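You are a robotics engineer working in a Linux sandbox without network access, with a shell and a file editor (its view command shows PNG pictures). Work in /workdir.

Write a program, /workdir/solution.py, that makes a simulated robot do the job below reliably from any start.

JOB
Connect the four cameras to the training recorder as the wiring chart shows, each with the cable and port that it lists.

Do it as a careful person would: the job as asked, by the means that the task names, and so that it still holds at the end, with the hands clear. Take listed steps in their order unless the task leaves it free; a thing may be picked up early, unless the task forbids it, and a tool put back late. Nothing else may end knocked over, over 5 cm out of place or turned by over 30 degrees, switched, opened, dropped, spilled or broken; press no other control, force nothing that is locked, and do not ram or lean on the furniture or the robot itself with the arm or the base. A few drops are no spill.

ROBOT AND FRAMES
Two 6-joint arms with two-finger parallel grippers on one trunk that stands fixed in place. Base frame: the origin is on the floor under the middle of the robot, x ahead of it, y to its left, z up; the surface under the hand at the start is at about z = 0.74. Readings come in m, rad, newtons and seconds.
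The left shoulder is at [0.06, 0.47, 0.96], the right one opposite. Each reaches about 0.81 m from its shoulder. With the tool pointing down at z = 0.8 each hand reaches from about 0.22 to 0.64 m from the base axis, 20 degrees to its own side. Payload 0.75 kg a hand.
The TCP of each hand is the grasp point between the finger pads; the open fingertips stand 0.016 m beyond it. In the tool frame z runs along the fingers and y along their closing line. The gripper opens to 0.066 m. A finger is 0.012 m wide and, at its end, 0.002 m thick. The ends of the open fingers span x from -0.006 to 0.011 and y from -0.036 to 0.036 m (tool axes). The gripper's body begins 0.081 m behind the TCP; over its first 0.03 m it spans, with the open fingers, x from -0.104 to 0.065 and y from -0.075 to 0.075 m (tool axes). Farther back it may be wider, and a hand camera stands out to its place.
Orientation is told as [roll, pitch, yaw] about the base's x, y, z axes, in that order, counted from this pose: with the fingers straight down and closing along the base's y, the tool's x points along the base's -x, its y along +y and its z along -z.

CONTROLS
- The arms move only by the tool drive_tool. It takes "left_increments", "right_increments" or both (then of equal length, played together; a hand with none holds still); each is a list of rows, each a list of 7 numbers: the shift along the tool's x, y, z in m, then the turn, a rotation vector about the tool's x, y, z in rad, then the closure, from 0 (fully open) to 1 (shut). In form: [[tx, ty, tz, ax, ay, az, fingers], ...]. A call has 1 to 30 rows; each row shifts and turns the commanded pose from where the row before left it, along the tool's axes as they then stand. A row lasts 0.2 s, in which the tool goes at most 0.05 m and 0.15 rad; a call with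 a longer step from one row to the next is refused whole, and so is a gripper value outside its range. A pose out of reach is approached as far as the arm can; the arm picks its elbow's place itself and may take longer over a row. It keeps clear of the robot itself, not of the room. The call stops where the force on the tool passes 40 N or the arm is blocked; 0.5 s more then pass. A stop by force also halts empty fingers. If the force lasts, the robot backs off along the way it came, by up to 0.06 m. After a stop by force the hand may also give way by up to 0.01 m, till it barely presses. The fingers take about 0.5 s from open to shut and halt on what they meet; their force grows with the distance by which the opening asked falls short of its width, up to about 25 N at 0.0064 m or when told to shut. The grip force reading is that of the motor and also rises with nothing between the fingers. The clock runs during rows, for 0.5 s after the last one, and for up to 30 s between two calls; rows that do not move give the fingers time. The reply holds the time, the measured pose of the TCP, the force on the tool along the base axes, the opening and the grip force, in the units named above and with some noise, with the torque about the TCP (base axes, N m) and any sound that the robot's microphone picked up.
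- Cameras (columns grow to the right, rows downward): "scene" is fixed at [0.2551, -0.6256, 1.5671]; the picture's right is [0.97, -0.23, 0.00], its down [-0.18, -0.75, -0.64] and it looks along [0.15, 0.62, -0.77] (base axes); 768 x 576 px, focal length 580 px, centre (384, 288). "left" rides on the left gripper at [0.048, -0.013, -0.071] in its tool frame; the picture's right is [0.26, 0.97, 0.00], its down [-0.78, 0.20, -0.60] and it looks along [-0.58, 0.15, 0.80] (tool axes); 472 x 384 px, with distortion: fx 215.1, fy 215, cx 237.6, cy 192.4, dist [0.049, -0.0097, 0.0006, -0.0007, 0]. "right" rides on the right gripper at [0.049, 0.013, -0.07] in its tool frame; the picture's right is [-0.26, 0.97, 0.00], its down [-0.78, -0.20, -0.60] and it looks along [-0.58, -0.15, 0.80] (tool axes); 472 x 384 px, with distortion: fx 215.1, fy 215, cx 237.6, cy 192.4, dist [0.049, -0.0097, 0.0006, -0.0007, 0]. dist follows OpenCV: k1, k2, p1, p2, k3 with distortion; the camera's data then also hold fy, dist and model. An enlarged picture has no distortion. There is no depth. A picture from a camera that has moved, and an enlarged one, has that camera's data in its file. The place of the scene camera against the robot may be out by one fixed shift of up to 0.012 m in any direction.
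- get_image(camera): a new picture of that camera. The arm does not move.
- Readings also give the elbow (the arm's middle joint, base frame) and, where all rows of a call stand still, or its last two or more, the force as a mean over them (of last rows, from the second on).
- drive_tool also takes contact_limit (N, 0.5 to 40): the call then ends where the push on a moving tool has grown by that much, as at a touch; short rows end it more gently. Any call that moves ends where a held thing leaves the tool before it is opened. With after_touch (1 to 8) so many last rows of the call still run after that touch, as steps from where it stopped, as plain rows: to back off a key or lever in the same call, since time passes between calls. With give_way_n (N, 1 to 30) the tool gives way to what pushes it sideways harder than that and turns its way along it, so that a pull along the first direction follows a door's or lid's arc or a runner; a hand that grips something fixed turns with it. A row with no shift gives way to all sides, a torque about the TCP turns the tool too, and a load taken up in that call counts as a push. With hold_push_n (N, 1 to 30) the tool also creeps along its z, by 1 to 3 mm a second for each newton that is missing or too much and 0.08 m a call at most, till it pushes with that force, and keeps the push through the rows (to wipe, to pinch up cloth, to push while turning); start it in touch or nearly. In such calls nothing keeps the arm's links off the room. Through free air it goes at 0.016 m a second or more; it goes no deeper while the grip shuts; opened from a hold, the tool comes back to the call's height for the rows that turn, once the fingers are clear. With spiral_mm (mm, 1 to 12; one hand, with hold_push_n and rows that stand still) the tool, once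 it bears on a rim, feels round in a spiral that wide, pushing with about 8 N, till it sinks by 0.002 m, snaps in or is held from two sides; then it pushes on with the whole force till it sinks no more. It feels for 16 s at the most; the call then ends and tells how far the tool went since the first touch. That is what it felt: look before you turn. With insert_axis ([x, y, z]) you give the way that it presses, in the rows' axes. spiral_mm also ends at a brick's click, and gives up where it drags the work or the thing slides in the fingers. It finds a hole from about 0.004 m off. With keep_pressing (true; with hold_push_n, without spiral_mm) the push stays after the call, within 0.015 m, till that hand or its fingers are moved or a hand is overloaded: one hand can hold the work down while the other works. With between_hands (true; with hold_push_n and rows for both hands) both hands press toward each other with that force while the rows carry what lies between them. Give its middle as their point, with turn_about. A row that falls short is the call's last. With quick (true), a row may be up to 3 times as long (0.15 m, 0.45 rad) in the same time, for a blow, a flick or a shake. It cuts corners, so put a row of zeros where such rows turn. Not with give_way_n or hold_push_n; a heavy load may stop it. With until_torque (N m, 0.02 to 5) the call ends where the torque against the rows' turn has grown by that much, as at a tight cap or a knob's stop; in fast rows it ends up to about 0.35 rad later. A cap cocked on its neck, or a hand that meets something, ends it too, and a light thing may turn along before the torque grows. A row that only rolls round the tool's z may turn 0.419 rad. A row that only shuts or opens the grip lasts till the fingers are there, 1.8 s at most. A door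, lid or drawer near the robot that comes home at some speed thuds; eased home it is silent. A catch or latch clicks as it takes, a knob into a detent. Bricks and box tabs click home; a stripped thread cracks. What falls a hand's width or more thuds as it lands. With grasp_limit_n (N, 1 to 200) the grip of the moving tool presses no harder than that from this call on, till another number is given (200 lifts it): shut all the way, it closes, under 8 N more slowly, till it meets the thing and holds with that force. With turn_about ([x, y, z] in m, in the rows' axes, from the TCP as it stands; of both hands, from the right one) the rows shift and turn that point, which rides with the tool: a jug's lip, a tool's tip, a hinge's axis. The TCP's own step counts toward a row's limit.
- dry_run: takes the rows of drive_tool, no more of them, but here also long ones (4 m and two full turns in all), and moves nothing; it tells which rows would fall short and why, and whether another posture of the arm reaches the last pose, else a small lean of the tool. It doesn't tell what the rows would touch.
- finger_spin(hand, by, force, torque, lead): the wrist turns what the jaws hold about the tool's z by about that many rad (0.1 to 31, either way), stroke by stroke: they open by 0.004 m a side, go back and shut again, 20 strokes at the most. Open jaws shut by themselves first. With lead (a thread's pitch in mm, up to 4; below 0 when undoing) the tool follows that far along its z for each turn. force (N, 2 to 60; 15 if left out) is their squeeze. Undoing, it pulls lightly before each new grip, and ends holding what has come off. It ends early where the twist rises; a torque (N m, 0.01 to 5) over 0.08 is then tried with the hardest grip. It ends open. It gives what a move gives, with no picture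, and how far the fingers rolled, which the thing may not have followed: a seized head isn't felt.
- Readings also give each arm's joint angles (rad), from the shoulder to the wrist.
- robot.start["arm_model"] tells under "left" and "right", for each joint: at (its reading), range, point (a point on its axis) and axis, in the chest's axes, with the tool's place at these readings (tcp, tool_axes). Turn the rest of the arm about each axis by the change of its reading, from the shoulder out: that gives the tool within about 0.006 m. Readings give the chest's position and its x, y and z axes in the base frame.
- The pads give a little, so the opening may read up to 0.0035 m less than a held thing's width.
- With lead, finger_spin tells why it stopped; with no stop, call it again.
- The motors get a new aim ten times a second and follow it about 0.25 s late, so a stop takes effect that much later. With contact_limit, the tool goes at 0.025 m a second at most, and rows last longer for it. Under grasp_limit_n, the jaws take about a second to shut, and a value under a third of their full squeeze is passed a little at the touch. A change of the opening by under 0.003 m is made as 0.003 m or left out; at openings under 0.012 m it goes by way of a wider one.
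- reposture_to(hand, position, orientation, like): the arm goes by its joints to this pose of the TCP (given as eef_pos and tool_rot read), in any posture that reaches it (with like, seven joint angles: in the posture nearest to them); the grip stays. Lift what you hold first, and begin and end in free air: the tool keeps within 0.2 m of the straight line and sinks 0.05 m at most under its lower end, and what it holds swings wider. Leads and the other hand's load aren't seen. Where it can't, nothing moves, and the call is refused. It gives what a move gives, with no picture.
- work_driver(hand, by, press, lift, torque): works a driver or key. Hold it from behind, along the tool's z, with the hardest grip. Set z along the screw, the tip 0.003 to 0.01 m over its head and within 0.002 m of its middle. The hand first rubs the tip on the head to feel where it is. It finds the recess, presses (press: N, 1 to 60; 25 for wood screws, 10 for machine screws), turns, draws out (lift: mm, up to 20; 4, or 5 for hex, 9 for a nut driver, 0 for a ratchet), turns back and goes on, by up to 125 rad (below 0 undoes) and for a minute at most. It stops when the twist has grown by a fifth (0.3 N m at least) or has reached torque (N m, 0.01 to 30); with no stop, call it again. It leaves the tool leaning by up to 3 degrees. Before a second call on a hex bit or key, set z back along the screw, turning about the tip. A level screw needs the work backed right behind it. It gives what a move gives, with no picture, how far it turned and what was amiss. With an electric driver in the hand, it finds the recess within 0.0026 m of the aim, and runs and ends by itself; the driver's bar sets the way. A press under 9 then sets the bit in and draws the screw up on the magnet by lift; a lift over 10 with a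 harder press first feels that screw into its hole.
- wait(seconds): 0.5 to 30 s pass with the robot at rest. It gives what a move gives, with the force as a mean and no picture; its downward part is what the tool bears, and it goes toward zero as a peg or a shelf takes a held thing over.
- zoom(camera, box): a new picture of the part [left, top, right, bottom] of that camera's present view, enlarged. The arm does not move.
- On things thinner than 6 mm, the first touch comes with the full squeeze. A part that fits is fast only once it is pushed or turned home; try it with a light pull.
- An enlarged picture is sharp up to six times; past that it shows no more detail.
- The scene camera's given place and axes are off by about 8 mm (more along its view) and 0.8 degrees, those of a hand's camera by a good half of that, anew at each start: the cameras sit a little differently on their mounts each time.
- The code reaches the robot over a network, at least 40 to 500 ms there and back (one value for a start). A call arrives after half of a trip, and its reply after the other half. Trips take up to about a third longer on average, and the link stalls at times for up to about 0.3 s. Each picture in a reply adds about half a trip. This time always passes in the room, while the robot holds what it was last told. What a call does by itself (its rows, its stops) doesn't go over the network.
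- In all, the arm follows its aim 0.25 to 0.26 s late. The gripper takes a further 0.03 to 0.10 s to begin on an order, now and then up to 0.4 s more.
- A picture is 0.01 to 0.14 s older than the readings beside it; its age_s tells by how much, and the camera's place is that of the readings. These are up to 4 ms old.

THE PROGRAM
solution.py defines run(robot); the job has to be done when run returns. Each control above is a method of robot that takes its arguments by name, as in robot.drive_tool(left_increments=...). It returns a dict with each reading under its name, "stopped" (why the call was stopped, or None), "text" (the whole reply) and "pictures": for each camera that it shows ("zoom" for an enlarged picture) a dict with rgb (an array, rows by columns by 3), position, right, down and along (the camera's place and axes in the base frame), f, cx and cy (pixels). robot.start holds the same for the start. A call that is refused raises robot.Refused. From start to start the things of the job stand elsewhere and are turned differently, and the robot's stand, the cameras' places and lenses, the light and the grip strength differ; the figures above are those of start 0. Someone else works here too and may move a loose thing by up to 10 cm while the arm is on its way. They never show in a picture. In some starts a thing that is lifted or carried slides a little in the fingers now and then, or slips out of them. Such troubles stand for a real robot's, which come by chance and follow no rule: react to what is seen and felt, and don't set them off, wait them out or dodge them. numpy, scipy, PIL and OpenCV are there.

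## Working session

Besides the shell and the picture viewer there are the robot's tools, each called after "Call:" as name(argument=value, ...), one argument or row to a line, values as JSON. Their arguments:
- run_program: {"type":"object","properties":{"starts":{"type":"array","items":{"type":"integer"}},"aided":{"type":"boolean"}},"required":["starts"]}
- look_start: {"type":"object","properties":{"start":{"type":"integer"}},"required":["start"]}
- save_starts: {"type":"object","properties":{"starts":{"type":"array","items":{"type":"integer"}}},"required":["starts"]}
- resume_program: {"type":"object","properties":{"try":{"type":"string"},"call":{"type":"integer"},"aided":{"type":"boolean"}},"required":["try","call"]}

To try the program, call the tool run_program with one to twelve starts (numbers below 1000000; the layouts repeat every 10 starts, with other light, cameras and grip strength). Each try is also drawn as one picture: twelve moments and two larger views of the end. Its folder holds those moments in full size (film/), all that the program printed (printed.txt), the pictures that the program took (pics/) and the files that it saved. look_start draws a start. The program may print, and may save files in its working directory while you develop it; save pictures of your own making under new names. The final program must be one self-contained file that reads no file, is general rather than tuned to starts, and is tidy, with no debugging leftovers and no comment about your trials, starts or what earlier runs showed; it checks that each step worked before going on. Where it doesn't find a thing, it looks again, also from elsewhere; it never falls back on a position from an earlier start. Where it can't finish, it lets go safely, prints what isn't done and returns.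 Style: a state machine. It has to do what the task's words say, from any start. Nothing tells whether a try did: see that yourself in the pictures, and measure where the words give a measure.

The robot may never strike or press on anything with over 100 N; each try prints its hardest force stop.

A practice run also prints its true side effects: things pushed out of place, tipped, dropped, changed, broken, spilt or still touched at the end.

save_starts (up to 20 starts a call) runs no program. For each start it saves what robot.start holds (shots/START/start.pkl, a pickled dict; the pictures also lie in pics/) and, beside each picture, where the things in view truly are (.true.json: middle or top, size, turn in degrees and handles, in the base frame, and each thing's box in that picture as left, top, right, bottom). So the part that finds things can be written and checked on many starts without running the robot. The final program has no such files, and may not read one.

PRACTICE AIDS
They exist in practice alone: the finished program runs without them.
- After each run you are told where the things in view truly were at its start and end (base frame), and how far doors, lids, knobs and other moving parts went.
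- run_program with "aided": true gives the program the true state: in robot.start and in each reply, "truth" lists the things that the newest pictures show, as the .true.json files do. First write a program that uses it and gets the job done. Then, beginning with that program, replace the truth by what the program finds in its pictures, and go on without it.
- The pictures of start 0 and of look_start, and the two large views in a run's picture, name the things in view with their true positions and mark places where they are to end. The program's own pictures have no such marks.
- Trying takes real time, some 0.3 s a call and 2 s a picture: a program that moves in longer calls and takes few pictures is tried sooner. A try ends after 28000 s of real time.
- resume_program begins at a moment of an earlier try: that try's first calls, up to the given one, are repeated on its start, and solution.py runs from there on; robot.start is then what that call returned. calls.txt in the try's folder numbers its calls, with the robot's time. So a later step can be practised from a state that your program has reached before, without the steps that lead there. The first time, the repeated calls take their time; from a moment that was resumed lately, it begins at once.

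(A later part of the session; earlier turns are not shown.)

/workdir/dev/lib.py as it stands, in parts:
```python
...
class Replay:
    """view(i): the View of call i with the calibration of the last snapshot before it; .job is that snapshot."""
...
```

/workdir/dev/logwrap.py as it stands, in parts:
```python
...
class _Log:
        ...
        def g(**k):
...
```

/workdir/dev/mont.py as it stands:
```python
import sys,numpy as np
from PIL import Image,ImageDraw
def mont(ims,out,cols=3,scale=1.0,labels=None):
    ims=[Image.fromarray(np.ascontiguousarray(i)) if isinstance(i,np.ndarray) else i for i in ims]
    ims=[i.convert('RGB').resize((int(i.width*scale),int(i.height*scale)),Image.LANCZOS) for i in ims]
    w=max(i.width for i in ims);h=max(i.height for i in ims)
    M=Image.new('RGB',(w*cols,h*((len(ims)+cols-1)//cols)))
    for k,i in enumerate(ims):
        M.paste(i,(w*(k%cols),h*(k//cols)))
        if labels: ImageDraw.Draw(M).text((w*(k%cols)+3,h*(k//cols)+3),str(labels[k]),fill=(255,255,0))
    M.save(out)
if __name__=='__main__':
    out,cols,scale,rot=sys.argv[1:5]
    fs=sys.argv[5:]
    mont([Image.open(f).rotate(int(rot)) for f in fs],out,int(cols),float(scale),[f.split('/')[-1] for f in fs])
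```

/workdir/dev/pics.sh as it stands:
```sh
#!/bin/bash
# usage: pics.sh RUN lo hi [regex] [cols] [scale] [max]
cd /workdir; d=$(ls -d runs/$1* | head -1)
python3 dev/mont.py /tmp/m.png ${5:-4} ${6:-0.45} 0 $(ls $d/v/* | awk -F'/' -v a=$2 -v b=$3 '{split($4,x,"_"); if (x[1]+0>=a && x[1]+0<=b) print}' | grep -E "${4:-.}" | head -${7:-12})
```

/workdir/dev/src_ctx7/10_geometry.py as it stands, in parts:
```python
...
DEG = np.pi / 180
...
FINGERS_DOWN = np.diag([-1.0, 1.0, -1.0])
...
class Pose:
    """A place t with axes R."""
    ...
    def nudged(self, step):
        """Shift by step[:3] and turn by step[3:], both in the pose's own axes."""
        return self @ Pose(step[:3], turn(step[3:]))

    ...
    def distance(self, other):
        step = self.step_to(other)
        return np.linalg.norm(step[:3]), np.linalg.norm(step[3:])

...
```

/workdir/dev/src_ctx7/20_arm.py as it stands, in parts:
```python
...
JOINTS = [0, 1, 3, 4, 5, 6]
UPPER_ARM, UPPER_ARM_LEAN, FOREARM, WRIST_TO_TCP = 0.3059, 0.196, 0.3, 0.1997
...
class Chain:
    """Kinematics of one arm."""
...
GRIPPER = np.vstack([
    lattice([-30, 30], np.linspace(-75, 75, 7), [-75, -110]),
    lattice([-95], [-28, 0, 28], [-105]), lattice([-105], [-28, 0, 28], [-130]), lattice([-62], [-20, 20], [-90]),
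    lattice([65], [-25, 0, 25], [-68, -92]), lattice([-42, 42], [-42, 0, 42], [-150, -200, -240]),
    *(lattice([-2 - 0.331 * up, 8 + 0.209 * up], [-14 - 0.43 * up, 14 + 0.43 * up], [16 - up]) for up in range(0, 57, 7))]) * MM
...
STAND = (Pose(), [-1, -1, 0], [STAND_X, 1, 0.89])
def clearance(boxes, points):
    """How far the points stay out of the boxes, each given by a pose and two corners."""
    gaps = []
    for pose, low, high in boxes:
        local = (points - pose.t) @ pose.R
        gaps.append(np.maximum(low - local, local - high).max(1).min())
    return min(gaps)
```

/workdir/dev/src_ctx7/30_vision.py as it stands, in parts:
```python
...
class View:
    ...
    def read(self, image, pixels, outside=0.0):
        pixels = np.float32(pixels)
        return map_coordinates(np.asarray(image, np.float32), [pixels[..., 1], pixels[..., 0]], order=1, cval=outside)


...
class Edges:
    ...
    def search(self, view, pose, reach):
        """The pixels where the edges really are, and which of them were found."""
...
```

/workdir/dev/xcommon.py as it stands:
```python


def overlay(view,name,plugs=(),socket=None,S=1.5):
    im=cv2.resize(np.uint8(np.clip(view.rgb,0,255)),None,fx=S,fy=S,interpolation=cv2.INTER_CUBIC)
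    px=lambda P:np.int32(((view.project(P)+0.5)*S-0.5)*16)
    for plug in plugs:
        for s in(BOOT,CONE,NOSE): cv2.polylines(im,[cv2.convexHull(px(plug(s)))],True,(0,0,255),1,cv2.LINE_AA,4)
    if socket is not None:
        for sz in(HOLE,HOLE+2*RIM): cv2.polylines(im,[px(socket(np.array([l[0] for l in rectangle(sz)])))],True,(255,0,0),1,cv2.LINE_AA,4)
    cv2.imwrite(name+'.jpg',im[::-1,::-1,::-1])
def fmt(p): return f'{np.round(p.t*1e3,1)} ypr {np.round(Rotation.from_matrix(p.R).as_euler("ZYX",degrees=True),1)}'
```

```bash
cd /workdir && cat > dev/c9.py <<'EOF'
exec(open('/workdir/dev/lib.py').read())
import re
out=[]
for d in sorted(glob.glob('/workdir/runs/03[0-8]*')):
    try: R=Replay(d.split('/')[-1])
    except Exception as e: continue
    chest=Pose(R.start['chest position'],np.array(R.start['chest axes']).T)
    for n,t in R.lines:
        if 'out of reach' in t:
            side='left' if 'left hand' in t else 'right'
            e=R.log[n-1-R.base]
            ch=Chain(R.start['arm_model'][side],chest)
            rd=e[3]
            q=np.array(rd[side+'_joint angles'])[JOINTS]
            P=Pose(rd[side+'_eef_pos'],Rotation.from_euler('xyz',rd[side+'_tool_rot']).as_matrix()@FINGERS_DOWN)
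            G=P(GRIPPER)
            print(d[-12:],n,side[0],'body' if 'body' in t else 'j6  ',re.search(r'short by (\S+) m and (\S+)',t).groups(),np.round(P.t*1e3),'q',np.round(q/DEG),'minx',np.round(G[G[:,0].argmin()]*1e3),G[:,0].argmin(),'wrist',np.round(P(-Z*WRIST_TO_TCP)*1e3))
print(np.round(ch.limits/DEG))
EOF
python3 dev/c9.py
```

```text
031_start102 684 r body ('0.006', '0.017') [208.  62. 789.] q [  65.   51.   66.   29.   64. -101.] minx [159.  53. 924.] 30 wrist [284.  20. 969.]
038_start111 77 r body ('0.012', '0.0') [ 241. -138.  764.] q [ 53.  25. 123.  37.  26. -97.] minx [ 169. -168.  842.] 24 wrist [ 262. -199.  953.]
038_start111 80 r body ('0.015', '0.017') [ 241. -136.  764.] q [ 53.  25. 123.  38.  26. -97.] minx [ 169. -168.  841.] 24 wrist [ 262. -198.  953.]
038_start111 124 r body ('0.007', '0.0') [ 230. -242.  774.] q [  28.   20.  144.   78.   38. -154.] minx [ 166. -288.  851.] 24 wrist [ 271. -356.  933.]
038_start111 238 l body ('0.009', '0.017') [229. 218. 758.] q [  33.   25.  139.   79.   38. -136.] minx [175. 247. 850.] 0 wrist [280. 330. 916.]
038_start111 240 l body ('0.007', '0.0') [229. 217. 758.] q [  33.   25.  139.   79.   38. -136.] minx [175. 247. 850.] 0 wrist [280. 329. 916.]
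038_start111 242 l body ('0.015', '0.0') [229. 217. 758.] q [  33.   25.  139.   79.   38. -136.] minx [175. 247. 850.] 0 wrist [280. 330. 916.]
038_start111 245 l body ('0.01', '0.0') [230. 218. 758.] q [  33.   26.  139.   79.   38. -136.] minx [176. 247. 849.] 0 wrist [281. 329. 915.]
038_start111 410 l j6   ('0.004', '0.017') [349.  74. 776.] q [ 62.  44.  80. -23.  62. 175.] minx [237.  54. 996.] 56 wrist [297.  30. 964.]
038_start111 411 l j6   ('0.005', '0.017') [350.  73. 776.] q [ 62.  44.  80. -23.  62. 175.] minx [237.  54. 996.] 56 wrist [297.  30. 964.]
038_start111 414 l j6   ('0.01', '0.017') [350.  70. 786.] q [ 62.  43.  81. -22.  61. 175.] minx [ 236.   57. 1005.] 56 wrist [295.  32. 974.]
038_start111 416 l j6   ('0.021', '0.017') [352.  64. 798.] q [ 62.  41.  81. -23.  60. 175.] minx [ 234.   59. 1015.] 56 wrist [294.  32. 986.]
038_start111 433 l j6   ('0.009', '0.017') [350.  71. 772.] q [ 62.  45.  80. -22.  60. 175.] minx [237.  57. 991.] 56 wrist [297.  31. 960.]
038_start111 436 l j6   ('0.018', '0.017') [350.  71. 771.] q [ 62.  45.  81. -23.  60. 176.] minx [237.  57. 990.] 56 wrist [297.  32. 959.]
038_start111 438 l j6   ('0.022', '0.035') [350.  71. 771.] q [ 62.  44.  81. -23.  59. 175.] minx [237.  57. 991.] 56 wrist [297.  32. 960.]
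038_start111 566 l j6   ('0.012', '0.017') [352.  38. 781.] q [ 64.  41.  87. -33.  45. 175.] minx [211.  -3. 980.] 59 wrist [267.  38. 962.]
038_start111 569 l j6   ('0.007', '0.017') [348.  45. 763.] q [ 64.  43.  87. -32.  45. 175.] minx [211.  -3. 963.] 59 wrist [266.  39. 945.]
038_start111 571 l j6   ('0.007', '0.035') [348.  45. 760.] q [ 64.  43.  87. -32.  45. 175.] minx [211.  -3. 960.] 59 wrist [267.  39. 942.]
038_start118 70 l body ('0.005', '0.0') [235.  50. 760.] q [ 61.  35. 102.  25.  37. -82.] minx [168.  85. 841.] 0 wrist [266.  99. 951.]
038_start118 73 l body ('0.011', '0.017') [234.  48. 760.] q [ 61.  35. 102.  26.  37. -82.] minx [167.  84. 840.] 0 wrist [266.  99. 951.]
038_start118 121 l body ('0.013', '0.017') [235. 177. 772.] q [  43.   21.  136.   78.   29. -119.] minx [171. 244. 831.] 2 wrist [265. 280. 940.]
038_start118 124 l body ('0.014', '0.017') [238. 174. 773.] q [  43.   21.  136.   80.   29. -122.] minx [173. 242. 830.] 2 wrist [264. 279. 941.]
038_start118 126 l body ('0.017', '0.035') [239. 173. 773.] q [  43.   21.  136.   81.   28. -123.] minx [173. 241. 829.] 2 wrist [264. 279. 940.]
038_start118 143 l body ('0.009', '0.0') [235. 178. 770.] q [  43.   22.  136.   78.   29. -120.] minx [171. 245. 830.] 2 wrist [265. 280. 939.]
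038_start118 146 l body ('0.005', '0.0') [239. 174. 769.] q [  43.   22.  135.   79.   29. -121.] minx [174. 242. 828.] 2 wrist [268. 278. 938.]
038_start118 148 l body ('0.015', '0.017') [241. 172. 769.] q [  43.   23.  135.   80.   29. -121.] minx [176. 240. 826.] 2 wrist [269. 276. 937.]
038_start118 160 l body ('0.011', '0.0') [233. 211. 787.] q [ 49.  16. 130.  20.  36. -43.] minx [165. 231. 871.] 2 wrist [263. 237. 983.]
038_start119 93 l body ('0.007', '0.0') [228. 163. 779.] q [ 50.  20. 128.  41.  31. -85.] minx [164. 173. 868.] 0 wrist [263. 225. 965.]
038_start119 104 l body ('0.009', '0.0') [227. 167. 778.] q [ 50.  20. 128.  40.  32. -84.] minx [164. 176. 868.] 0 wrist [265. 227. 965.]
038_start119 167 l body ('0.009', '0.0') [216. 240. 782.] q [  31.   24.  133.   49.   52. -137.] minx [183. 298. 869.] 0 wrist [315. 319. 936.]
038_start119 196 l body ('0.004', '0.0') [216. 244. 781.] q [  30.   23.  133.   48.   51. -138.] minx [183. 301. 869.] 0 wrist [314. 322. 937.]
038_start119 225 l body ('0.004', '0.0') [216. 241. 784.] q [  31.   23.  133.   48.   52. -137.] minx [183. 299. 872.] 0 wrist [314. 319. 940.]
[[-175.  175.]
 [-104.   70.]
 [   2.  178.]
 [-175.  175.]
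 [-105.  126.]
 [-175.  175.]]
```

```bash
cd /workdir && cat > dev/c10.py <<'EOF'
exec(open('/workdir/dev/lib.py').read())
import re
ok=[];bad=[]
def rp(rd,side): return Pose(rd[side+'_eef_pos'],Rotation.from_euler('xyz',rd[side+'_tool_rot']).as_matrix()@FINGERS_DOWN)
for d in sorted(glob.glob('/workdir/runs/03[0178]*')):
    R=Replay(d.split('/')[-1])
    if R.base: continue
    short={n:t for n,t in R.lines if 'out of reach' in t}
    aim={s:rp(R.start,s) for s in('left','right')}
    for i,e in enumerate(R.log):
        if e[0]!='drive_tool': continue
        side='left' if 'left_increments' in e[2] else 'right'
        rows=e[2][side+'_increments']; t=short.get(i+1); k=int(re.search(r'row (\d+)',t).group(1)) if t else 99
        if t is None and e[3].get('stopped'): k=0
        for j,r in enumerate(rows):
            aim[side]=aim[side].nudged(np.array(r[:6]))
            G=aim[side](GRIPPER); c=clearance([STAND],G)
            if j+1<k and c<0.035: ok.append((c,d[-7:],i+1,side,aim[side]))
            if j+1==k and 'body' in t: bad.append((c,d[-7:],i+1,side,aim[side],float(re.search(r'short by (\S+) m',t).group(1))))
        if t or e[3].get('stopped') or aim[side].distance(rp(e[3],side))[0]>0.06: aim[side]=rp(e[3],side)
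def desc(P):
    G=P(GRIPPER); g=np.maximum(G[:,0]-0.168,G[:,2]-0.89); k=g.argmin(); return k,np.round(GRIPPER[k]*1e3),np.round(G[k]*1e3)
for b in sorted(bad,key=lambda b:b[0]): print('BAD',round(b[0]*1e3,1),b[1:4],b[5],*desc(b[4]))
seen=set()
for b in sorted(ok,key=lambda b:b[0]):
    if (b[1],b[2]//8) in seen: continue
    seen.add((b[1],b[2]//8)); print('ok ',round(b[0]*1e3,1),b[1:4],*desc(b[4]))
    if len(seen)>28: break
pickle.dump(([(b[4].t,b[4].R) for b in ok],[(b[4].t,b[4].R,b[5]) for b in bad]),open('/tmp/body.pkl','wb'))
EOF
python3 dev/c10.py
```

```text
BAD -7.2 ('tart119', 93, 'left') 0.007 0 [-30. -75. -75.] [161. 168. 858.]
BAD -5.7 ('tart119', 104, 'left') 0.009 0 [-30. -75. -75.] [162. 170. 862.]
BAD -2.7 ('tart118', 70, 'left') 0.005 0 [-30. -75. -75.] [165.  87. 831.]
BAD -2.6 ('tart111', 77, 'right') 0.012 24 [-30.  75. -75.] [ 165. -172.  826.]
BAD -2.4 ('tart111', 124, 'right') 0.007 24 [-30.  75. -75.] [ 166. -281.  845.]
BAD -2.1 ('tart118', 160, 'left') 0.011 2 [ 30. -75. -75.] [166. 233. 860.]
BAD -1.1 ('tart111', 80, 'right') 0.015 24 [-30.  75. -75.] [ 167. -173.  826.]
BAD -0.9 ('tart118', 73, 'left') 0.011 0 [-30. -75. -75.] [167.  88. 831.]
BAD 0.4 ('tart118', 148, 'left') 0.015 2 [ 30. -75. -75.] [168. 246. 815.]
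BAD 0.6 ('tart118', 124, 'left') 0.014 2 [ 30. -75. -75.] [169. 247. 819.]
BAD 0.9 ('tart111', 238, 'left') 0.009 2 [ 30. -75. -75.] [169. 300. 807.]
BAD 1.2 ('tart118', 121, 'left') 0.013 2 [ 30. -75. -75.] [169. 247. 819.]
BAD 2.7 ('tart118', 126, 'left') 0.017 2 [ 30. -75. -75.] [171. 245. 817.]
BAD 4.0 ('tart102', 684, 'right') 0.006 24 [-30.  75. -75.] [172.  -6. 855.]
BAD 4.0 ('tart119', 167, 'left') 0.009 0 [-30. -75. -75.] [172. 295. 864.]
BAD 4.2 ('tart118', 146, 'left') 0.005 2 [ 30. -75. -75.] [172. 244. 823.]
BAD 4.7 ('tart118', 143, 'left') 0.009 2 [ 30. -75. -75.] [173. 242. 819.]
BAD 5.8 ('tart111', 242, 'left') 0.015 0 [-30. -75. -75.] [174. 247. 865.]
BAD 6.0 ('tart111', 240, 'left') 0.007 0 [-30. -75. -75.] [174. 248. 857.]
BAD 6.4 ('tart111', 245, 'left') 0.01 0 [-30. -75. -75.] [174. 248. 860.]
BAD 12.9 ('tart119', 225, 'left') 0.004 0 [-30. -75. -75.] [181. 298. 869.]
BAD 13.5 ('tart119', 196, 'left') 0.004 0 [-30. -75. -75.] [181. 298. 867.]
ok  -10.8 ('tart111', 508, 'left') 33 [-105.   28. -130.] [157.  56. 877.]
ok  -6.5 ('tart111', 512, 'left') 33 [-105.   28. -130.] [161.  60. 881.]
ok  -4.1 ('tart118', 196, 'left') 0 [-30. -75. -75.] [164. 239. 866.]
ok  -3.5 ('tart119', 93, 'left') 0 [-30. -75. -75.] [164. 173. 868.]
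ok  -3.5 ('tart111', 125, 'right') 24 [-30.  75. -75.] [ 164. -290.  863.]
ok  -3.5 ('tart101', 377, 'right') 30 [ -95.   28. -105.] [ 165. -112.  863.]
ok  -3.3 ('tart118', 161, 'left') 2 [ 30. -75. -75.] [165. 231. 871.]
ok  -2.8 ('tart119', 104, 'left') 0 [-30. -75. -75.] [165. 176. 870.]
ok  -2.5 ('tart103', 457, 'right') 28 [ -95.  -28. -105.] [165. -26. 886.]
ok  -1.9 ('tart118', 76, 'left') 0 [-30. -75. -75.] [166.  85. 853.]
ok  -1.2 ('tart118', 317, 'left') 27 [  30.   75. -110.] [167. -20. 877.]
ok  -1.1 ('tart118', 158, 'left') 2 [ 30. -75. -75.] [165. 232. 889.]
ok  -0.8 ('tart118', 69, 'left') 0 [-30. -75. -75.] [167.  84. 844.]
ok  -0.5 ('tart111', 74, 'right') 24 [-30.  75. -75.] [ 167. -171.  842.]
ok  -0.4 ('tart118', 300, 'right') 27 [  30.   75. -110.] [ 168. -165.  851.]
ok  -0.1 ('tart101', 374, 'right') 30 [ -95.   28. -105.] [ 168. -112.  883.]
ok  0.2 ('tart119', 116, 'left') 0 [-30. -75. -75.] [168. 179. 846.]
ok  0.4 ('tart111', 83, 'right') 24 [-30.  75. -75.] [ 168. -168.  847.]
ok  0.5 ('tart119', 102, 'left') 0 [-30. -75. -75.] [169. 190. 885.]
ok  1.1 ('tart107', 210, 'right') 26 [ 30.  75. -75.] [ 169. -266.  839.]
ok  1.2 ('tart118', 293, 'right') 26 [ 30.  75. -75.] [ 169. -169.  887.]
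ok  1.7 ('tart118', 189, 'left') 0 [-30. -75. -75.] [170. 219. 869.]
ok  1.7 ('tart119', 120, 'left') 0 [-30. -75. -75.] [170. 177. 865.]
ok  1.9 ('tart103', 317, 'left') 0 [-30. -75. -75.] [170. 104. 840.]
ok  2.3 ('tart103', 478, 'right') 37 [ 65. -25. -92.] [ 170. -135.  876.]
ok  3.0 ('tart103', 488, 'right') 36 [ 65. -25. -68.] [ 171. -134.  885.]
ok  3.1 ('tart103', 321, 'left') 0 [-30. -75. -75.] [171. 102. 892.]
ok  3.4 ('tart114', 754, 'right') 3 [  30.  -75. -110.] [171. -75. 866.]
ok  3.6 ('tart101', 195, 'left') 36 [ 65. -25. -68.] [172. 152. 892.]
```

```bash
cd /workdir && ls runs/038_start119/film | head -20; ls runs/038_start119/v | wc -l
```

```text
00_0s.png
01_36s.png
02_93s.png
03_139s.png
04_204s.png
05_321s.png
06_446s.png
07_691s.png
08_812s.png
09_951s.png
10_1172s.png
11_1336s.png
189
```

View /workdir/runs/038_start119/film.png

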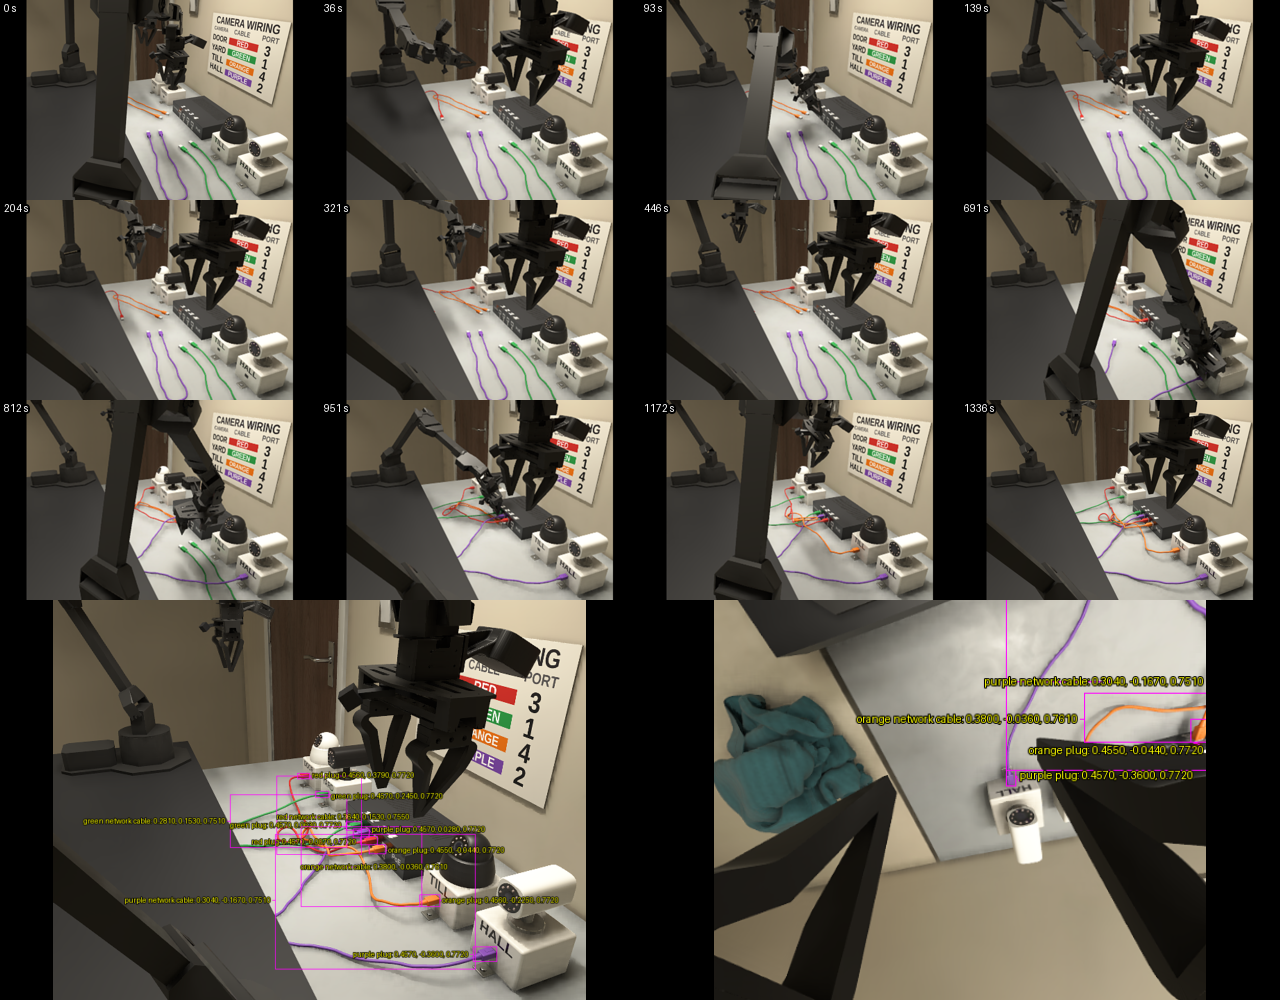

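```bash
cd /workdir && awk -F'[][]' '$2>=400 && $2<=420' runs/038_start111/dbg.txt | cut -c1-250; grep reconciled runs/038_start111/dbg.txt | tail -4 | cut -c1-200
```

```text
[400] survey right 0 -0.11 [('green', 0, 0.472, -0.134, 68)]
[402] survey right 0 0.11 [('green', 0, 0.356, 0.102, 96)]
[402] -- approach t 613 cpu 45
[403] ## pick the green cable's camera left (21, 0, 0) direct21 [0.356 0.102] 96 3.7
[405] hover [(0, 'roll', -35)]
[405] -- grasp t 621 cpu 46
[405] grasp the green cable's camera (25, 0, -17) [353.8  97.1 745.5] ypr [88.  0.  0.]
[407] lying 117 0.97 [353.7  95.8 746.9] ypr [ 90.9  10.1 -36. ]
[407] opening 0.025849999999999998 0 0.0018097513
[409] lying 158 0.96 [353.6  94.7 747.5] ypr [ 90.9  10.5 -35.4]
[410]    [text] left hand out of reach, approached as far as the arm can: row 1 (row 1: joint 6 at its end (1 is at the shoulder); short by 0.004 m and 0.017 rad)
[411]    [text] left hand out of reach, approached as far as the arm can: row 1 (row 1: joint 6 at its end (1 is at the shoulder); short by 0.005 m and 0.017 rad)
[411] down [ 3.1  3.8 11.7  5.   4.3 -9.9]
[414]    [text] left hand out of reach, approached as far as the arm can: row 1 (row 1: joint 6 at its end (1 is at the shoulder); short by 0.01 m and 0.017 rad)
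[415] down again [  0.6  10.5  32.9  -6.6 -42.5   5.2]
[416]    [text] left hand out of reach, approached as far as the arm can: row 1 (row 1: joint 6 at its end (1 is at the shoulder); short by 0.021 m and 0.017 rad)
[417] -- lift t 633 cpu 46
[417] width 0.0
[417] -- let_go t 633 cpu 46
[417] ## let go
[359] reconciled 51 rms 0.61 last [ 1.   0.2 -1.1  0.2 -0.5 -0. ] [-1.3  0.  -0.2  3.1  1.9 -0.2 -0.3  1.1 -0. ]
[361] reconciled 52 rms 0.62 last [ 0.5  0.  -0.7  0.  -0.1 -0. ] [-1.2 -0.  -0.1  3.1  1.9 -0.1 -0.2  1.1 -0. ]
[517] reconciled 53 rms 0.63 last [-0.3  0.2 -0.5  0.2 -0.  -0. ] [-0.2  0.3 -0.5 -0.4  2.9 -6.5 -0.1  0.8  0.3]
[519] reconciled 54 rms 0.63 last [-1.1 -0.   0.1  0.1  0.1 -0.1] [-0.2  0.3 -0.5 -0.4  2.9 -6.5 -0.2  0.9  0.3]
```

```bash
cd /workdir && awk -F'[][]' '$2>=303 && $2<=335' runs/038_start119/dbg.txt | cut -c1-230; cat runs/038_start119/printed.txt | head -40
```

```text
[303] survey left 0 -0.11 [('purple', 0, 0.349, -0.018, 80), ('purple', 0, 0.301, -0.01, 80), ('green', 0, 0.383, -0.141, 100), ('green', 0, 0.43, -0.131, 100)]
[303] -- approach t 580 cpu 62
[303] ## pick the red cable's recorder port left (25, 0, 0) relay0 [0.37  0.063] -84 11.5
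[305] hover [(0.3, 'roll', -47)]
[305] -- grasp t 585 cpu 63
[305] grasp the red cable's recorder port (32, 15, -26) [373.3  62.8 745.5] ypr [-84.   0.   0.]
[307] lying 106 0.99 [373.9  67.5 748.1] ypr [-80.   10.3 -49.4]
[307] opening 0.029018067022990875 0 0.01219207
[309] lying 150 1.0 [373.8  67.2 748.2] ypr [-80.1  10.1 -49.1]
[311] down [-0.3  0.7 -0.2 -0.3 -8.9  3.9]
[313] -- lift t 596 cpu 63
[313] width 0.0129
[315] held 92 0.58 [0.3 0.3 0.8] ypr [1.5 1.  2.1] w 0.0129
[315] held 159 0.95 [0.7 0.1 1.7] ypr [ 0.9 -2.7  1.6] w 0.0129
[315] -- carry t 598 cpu 64
[316] -- align t 605 cpu 64
[318] held 106 0.95 [ 0.3 -0.   1.8] ypr [ 0.4 -2.5  1.3] w 0.0129
[318] socket 0.92 149 1.0 [474.8  -3.9 770.9] ypr [ 0.7 -0.8 -0. ] tip [-29.5  -3.3  -3.1]
[318] reconciled 40 rms 0.5 last [ 0.3 -0.1 -0.9  0.  -0.9  0.2] [-2.2  0.3 -0.7  3.1  1.   0.7  0.5  0.6 -0. ]
[320] socket 0.89 94 1.0 [475.   -3.5 771. ] ypr [ 0.9 -0.5 -0.1] tip [-10.7  -5.1  -3.3]
[320] reconciled 41 rms 0.51 last [ 0.5 -0.  -0.8 -0.  -0.5  0.2] [-2.2  0.2 -0.6  3.1  1.   0.7  0.4  0.6 -0. ]
[320] -- enter t 608 cpu 64
[324] enter [-3.6 -0.3  4.6] [ 0.7 -0.1  2.3] [ 0.7 -0.6  2.2] [ 4.2  0.1 -0.1]
[324] -- seat t 616 cpu 64
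[325] shove 5 [ 8.2 -0.   0.1] [-0.1 -0.1  0.4] [-17.5, 19.4, 4.3]
[326] shove 6 [ 9.5  0.1 -0.3] [-0.   0.1  0.3] [-19.1, 18.4, 5.3]
[327]    [text] heard: snap
[327] shove 10 [14.4  0.2 -0.1] [ 0.3 -0.1  0.1] [-24.6, 21.5, 5.4]
[329] pressed [14.4  0.1 -0.1]
[330] -- release t 627 cpu 64
[330] ## home the red cable's recorder port [14.3  0.1  0.1] face 0.7
[332] -- survey t 631 cpu 64
[334] survey left 0 0.11 [('purple', 0, 0.346, -0.016, 80), ('purple', 0, 0.299, -0.008, 80), ('orange', 4.6, 0.351, 0.261, 124), ('orange', 4.9, 0.417, 0.134, 128)]
```

```bash
cd /workdir && dev/pics.sh 038_start114 266 470 'survey|hover' 4 0.62 20 && ls runs/038_start114/v | awk -F_ '$1>=266 && $1<=470' | grep -E 'survey|hover' | tr '\n' ' '
```

```text
0268_survey.jpg 0270_survey.jpg 0272_hover.jpg 0303_survey.jpg 0305_survey.jpg 0308_hover.jpg 0327_survey.jpg 0329_survey.jpg 0332_hover.jpg 0350_survey.jpg 0352_survey.jpg 0354_survey.jpg 0356_survey.jpg 0358_survey.jpg 0360_survey.jpg 0362_survey.jpg 0365_survey.jpg 0367_survey.jpg 0369_survey.jpg 0387_survey.jpg 0389_survey.jpg 0392_hover.jpg 0399_survey.jpg 0401_survey.jpg 0404_hover.jpg 0440_survey.jpg 0442_survey.jpg 0444_survey.jpg 0446_survey.jpg 0467_survey.jpg 0469_survey.jpg 
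```

View /tmp/m.png

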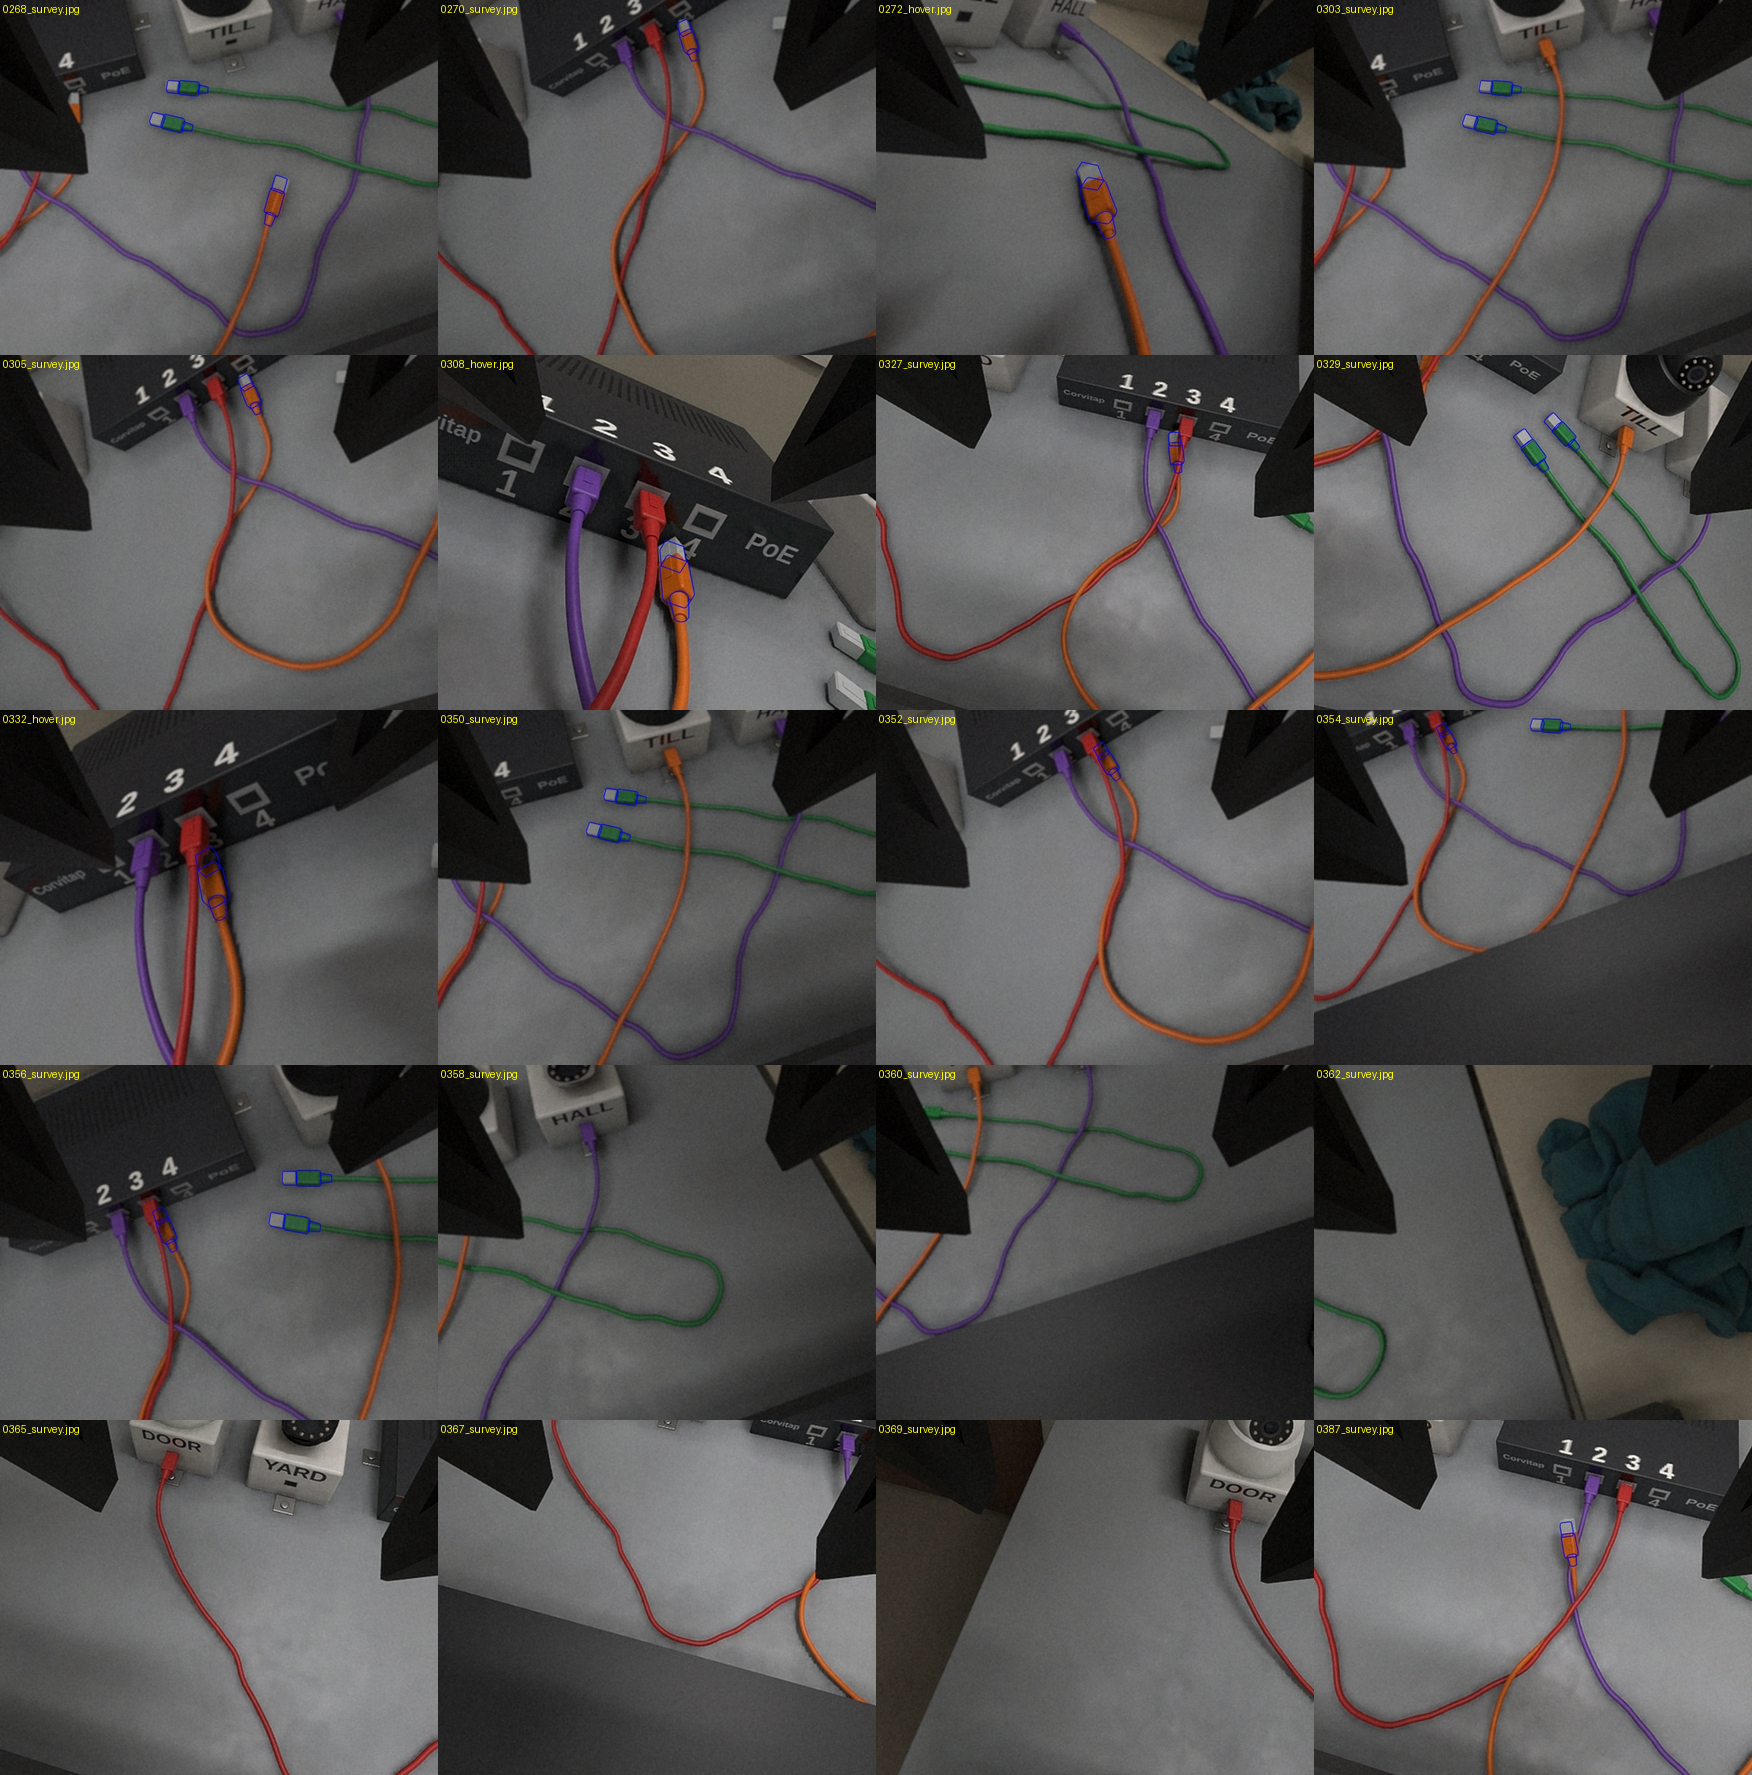

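```bash
cd /workdir && dev/pics.sh 038_start114 438 580 'survey|hover|tug' 5 0.55 30 && awk -F'[][]' '$2>=438 && $2<=580' runs/038_start114/dbg.txt | grep -E 'survey (l|r)|##|hidden|tug width|stopped' | sed "s/('green[^)]*),\? \?//g" | cut -c1-170
```

```text
[440] survey left 0 0.11 [('orange', 1.4, 0.426, 0.055, 140), ]
[442] survey left 0 -0.11 []
[444] survey left -0.1 0 []
[446] survey left 0.08 0 [('orange', 1.3, 0.427, 0.055, 136), ]
[447] ## tug the orange cable's recorder port right 9 (8, 0, 0) [0.427 0.055] [445.1 -24.1 745.5] ypr [16.  0.  0.] 20.9
[456] tug width 0.0032 27.8 [ 0.5 -0.9 -0.5  4.5  1.2 -1.5]
[459] ## lay down  [290.  100.  745.5] ypr [90.  0.  0.]
[461] ## let go
[467] survey right 0 -0.11 []
[469] survey right 0 0.11 [('orange', 1.0, 0.396, 0.049, 144)]
[469] ## pick the orange cable's recorder port right (32, -15, -35) direct32 [0.396 0.049] 144 8.3
[471] ## tug the orange cable's recorder port right 7 (8, 0, 0) [0.394 0.048] [428.9 -12.3 745.5] ypr [56.  0.  0.] 20.3
[478] tug width 0.002 28.1 [ 0.7 -0.9 -0.6  0.1  1.6  1.1]
[481] ## lay down  [270.   60.  745.5] ypr [105.   0.   0.]
[483] ## let go
[489] survey right 0 -0.11 [('orange', 4.1, 0.349, 0.007, 44), ]
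[491] survey right 0 0.11 [('orange', 4.5, 0.356, 0.006, 40)]
[493] survey right -0.1 0 [('orange', 4.5, 0.354, 0.013, 44), ]
[495] survey right 0.08 0 [('orange', 4.7, 0.346, 0.009, 52), ]
[497] survey right 0 -0.34 []
[499] survey right -0.1 -0.25 []
[501] survey right 0 -0.55 []
[504] survey left 0 0.34 []
[506] survey left -0.1 0.25 []
[508] survey left 0 0.55 []
[508] hidden [('orange', 0.27, -0.04), ('orange', 0.32, -0.08), ('orange', 0.32, 0.06), ('orange', 0.33, -0.08), ('orange', 0.33, -0.07), ('orange', 0.35, 0.0), ('orange'
[509] ## tug the orange cable's recorder port right 7 (8, 0, 0) [0.325 0.06 ] [353.  -22.6 745.5] ypr [76.  0.  0.] 23.7
[511] ## let go
[515] survey right 0 -0.11 [('orange', 4.5, 0.349, 0.008, 44), ]
[517] survey right 0 0.11 [('orange', 4.4, 0.355, 0.006, 40)]
[519] survey right -0.1 0 [('orange', 4.7, 0.354, 0.015, 44), ]
[521] survey right 0.08 0 [('orange', 4.4, 0.348, 0.011, 52), ]
[523] survey right 0 -0.34 []
[525] survey right -0.1 -0.25 []
[527] survey right 0 -0.55 []
[530] survey left 0 0.34 []
[532] survey left -0.1 0.25 []
[534] survey left 0 0.55 []
[534] hidden [('orange', 0.26, -0.03), ('orange', 0.28, -0.07), ('orange', 0.32, -0.08), ('orange', 0.32, -0.07), ('orange', 0.33, -0.08), ('orange', 0.33, -0.07), ('oran
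[534] ## tug the orange cable's recorder port left 1 (8, 0, 0) [ 0.318 -0.07 ] [309.3 -43.  745.5] ypr [-116.    0.    0.] 23.1
[535] ## let go
[539] survey left 0 0.11 [('orange', 4.6, 0.351, -0.0, 68)]
[541] survey left 0 -0.11 [('orange', 4.2, 0.351, 0.001, 76), ]
[543] survey left -0.1 0 [('orange', 2.0, 0.351, 0.002, 92), ]
[544] ## tug the orange cable's recorder port right 1 (8, 0, 0) [0.351 0.002] [353.4 -29.9 745.5] ypr [52.  0.  0.] 22.8
[551] tug width 0.0 20.7 [-0.1  1.7 -0.5 -1.7 -0.3  2.5]
[551] ## let go
[557] survey right 0 -0.11 []
[559] survey right 0 0.11 []
[561] survey right -0.1 0 [('orange', 5.4, 0.368, 0.017, 92), ]
[563] survey right 0.08 0 [('orange', 3.5, 0.372, 0.012, 32), ]
[565] survey right 0 -0.34 []
[567] survey right -0.1 -0.25 []
[569] survey right 0 -0.55 []
[572] survey left 0 0.34 []
[574] survey left -0.1 0.25 []
[576] survey left 0 0.55 []
[576] hidden [('orange', 0.28, -0.06), ('orange', 0.32, -0.08), ('orange', 0.33, -0.08), ('orange', 0.34, -0.08), ('orange', 0.36, 0.01), ('orange', 0.37, 0.0), ('orange'
[577] ## tug the orange cable's recorder port right 3 (8, 0, 0) [0.373 0.005] [357.5 -40.7 745.5] ypr [64.  0.  0.] 23.3
```

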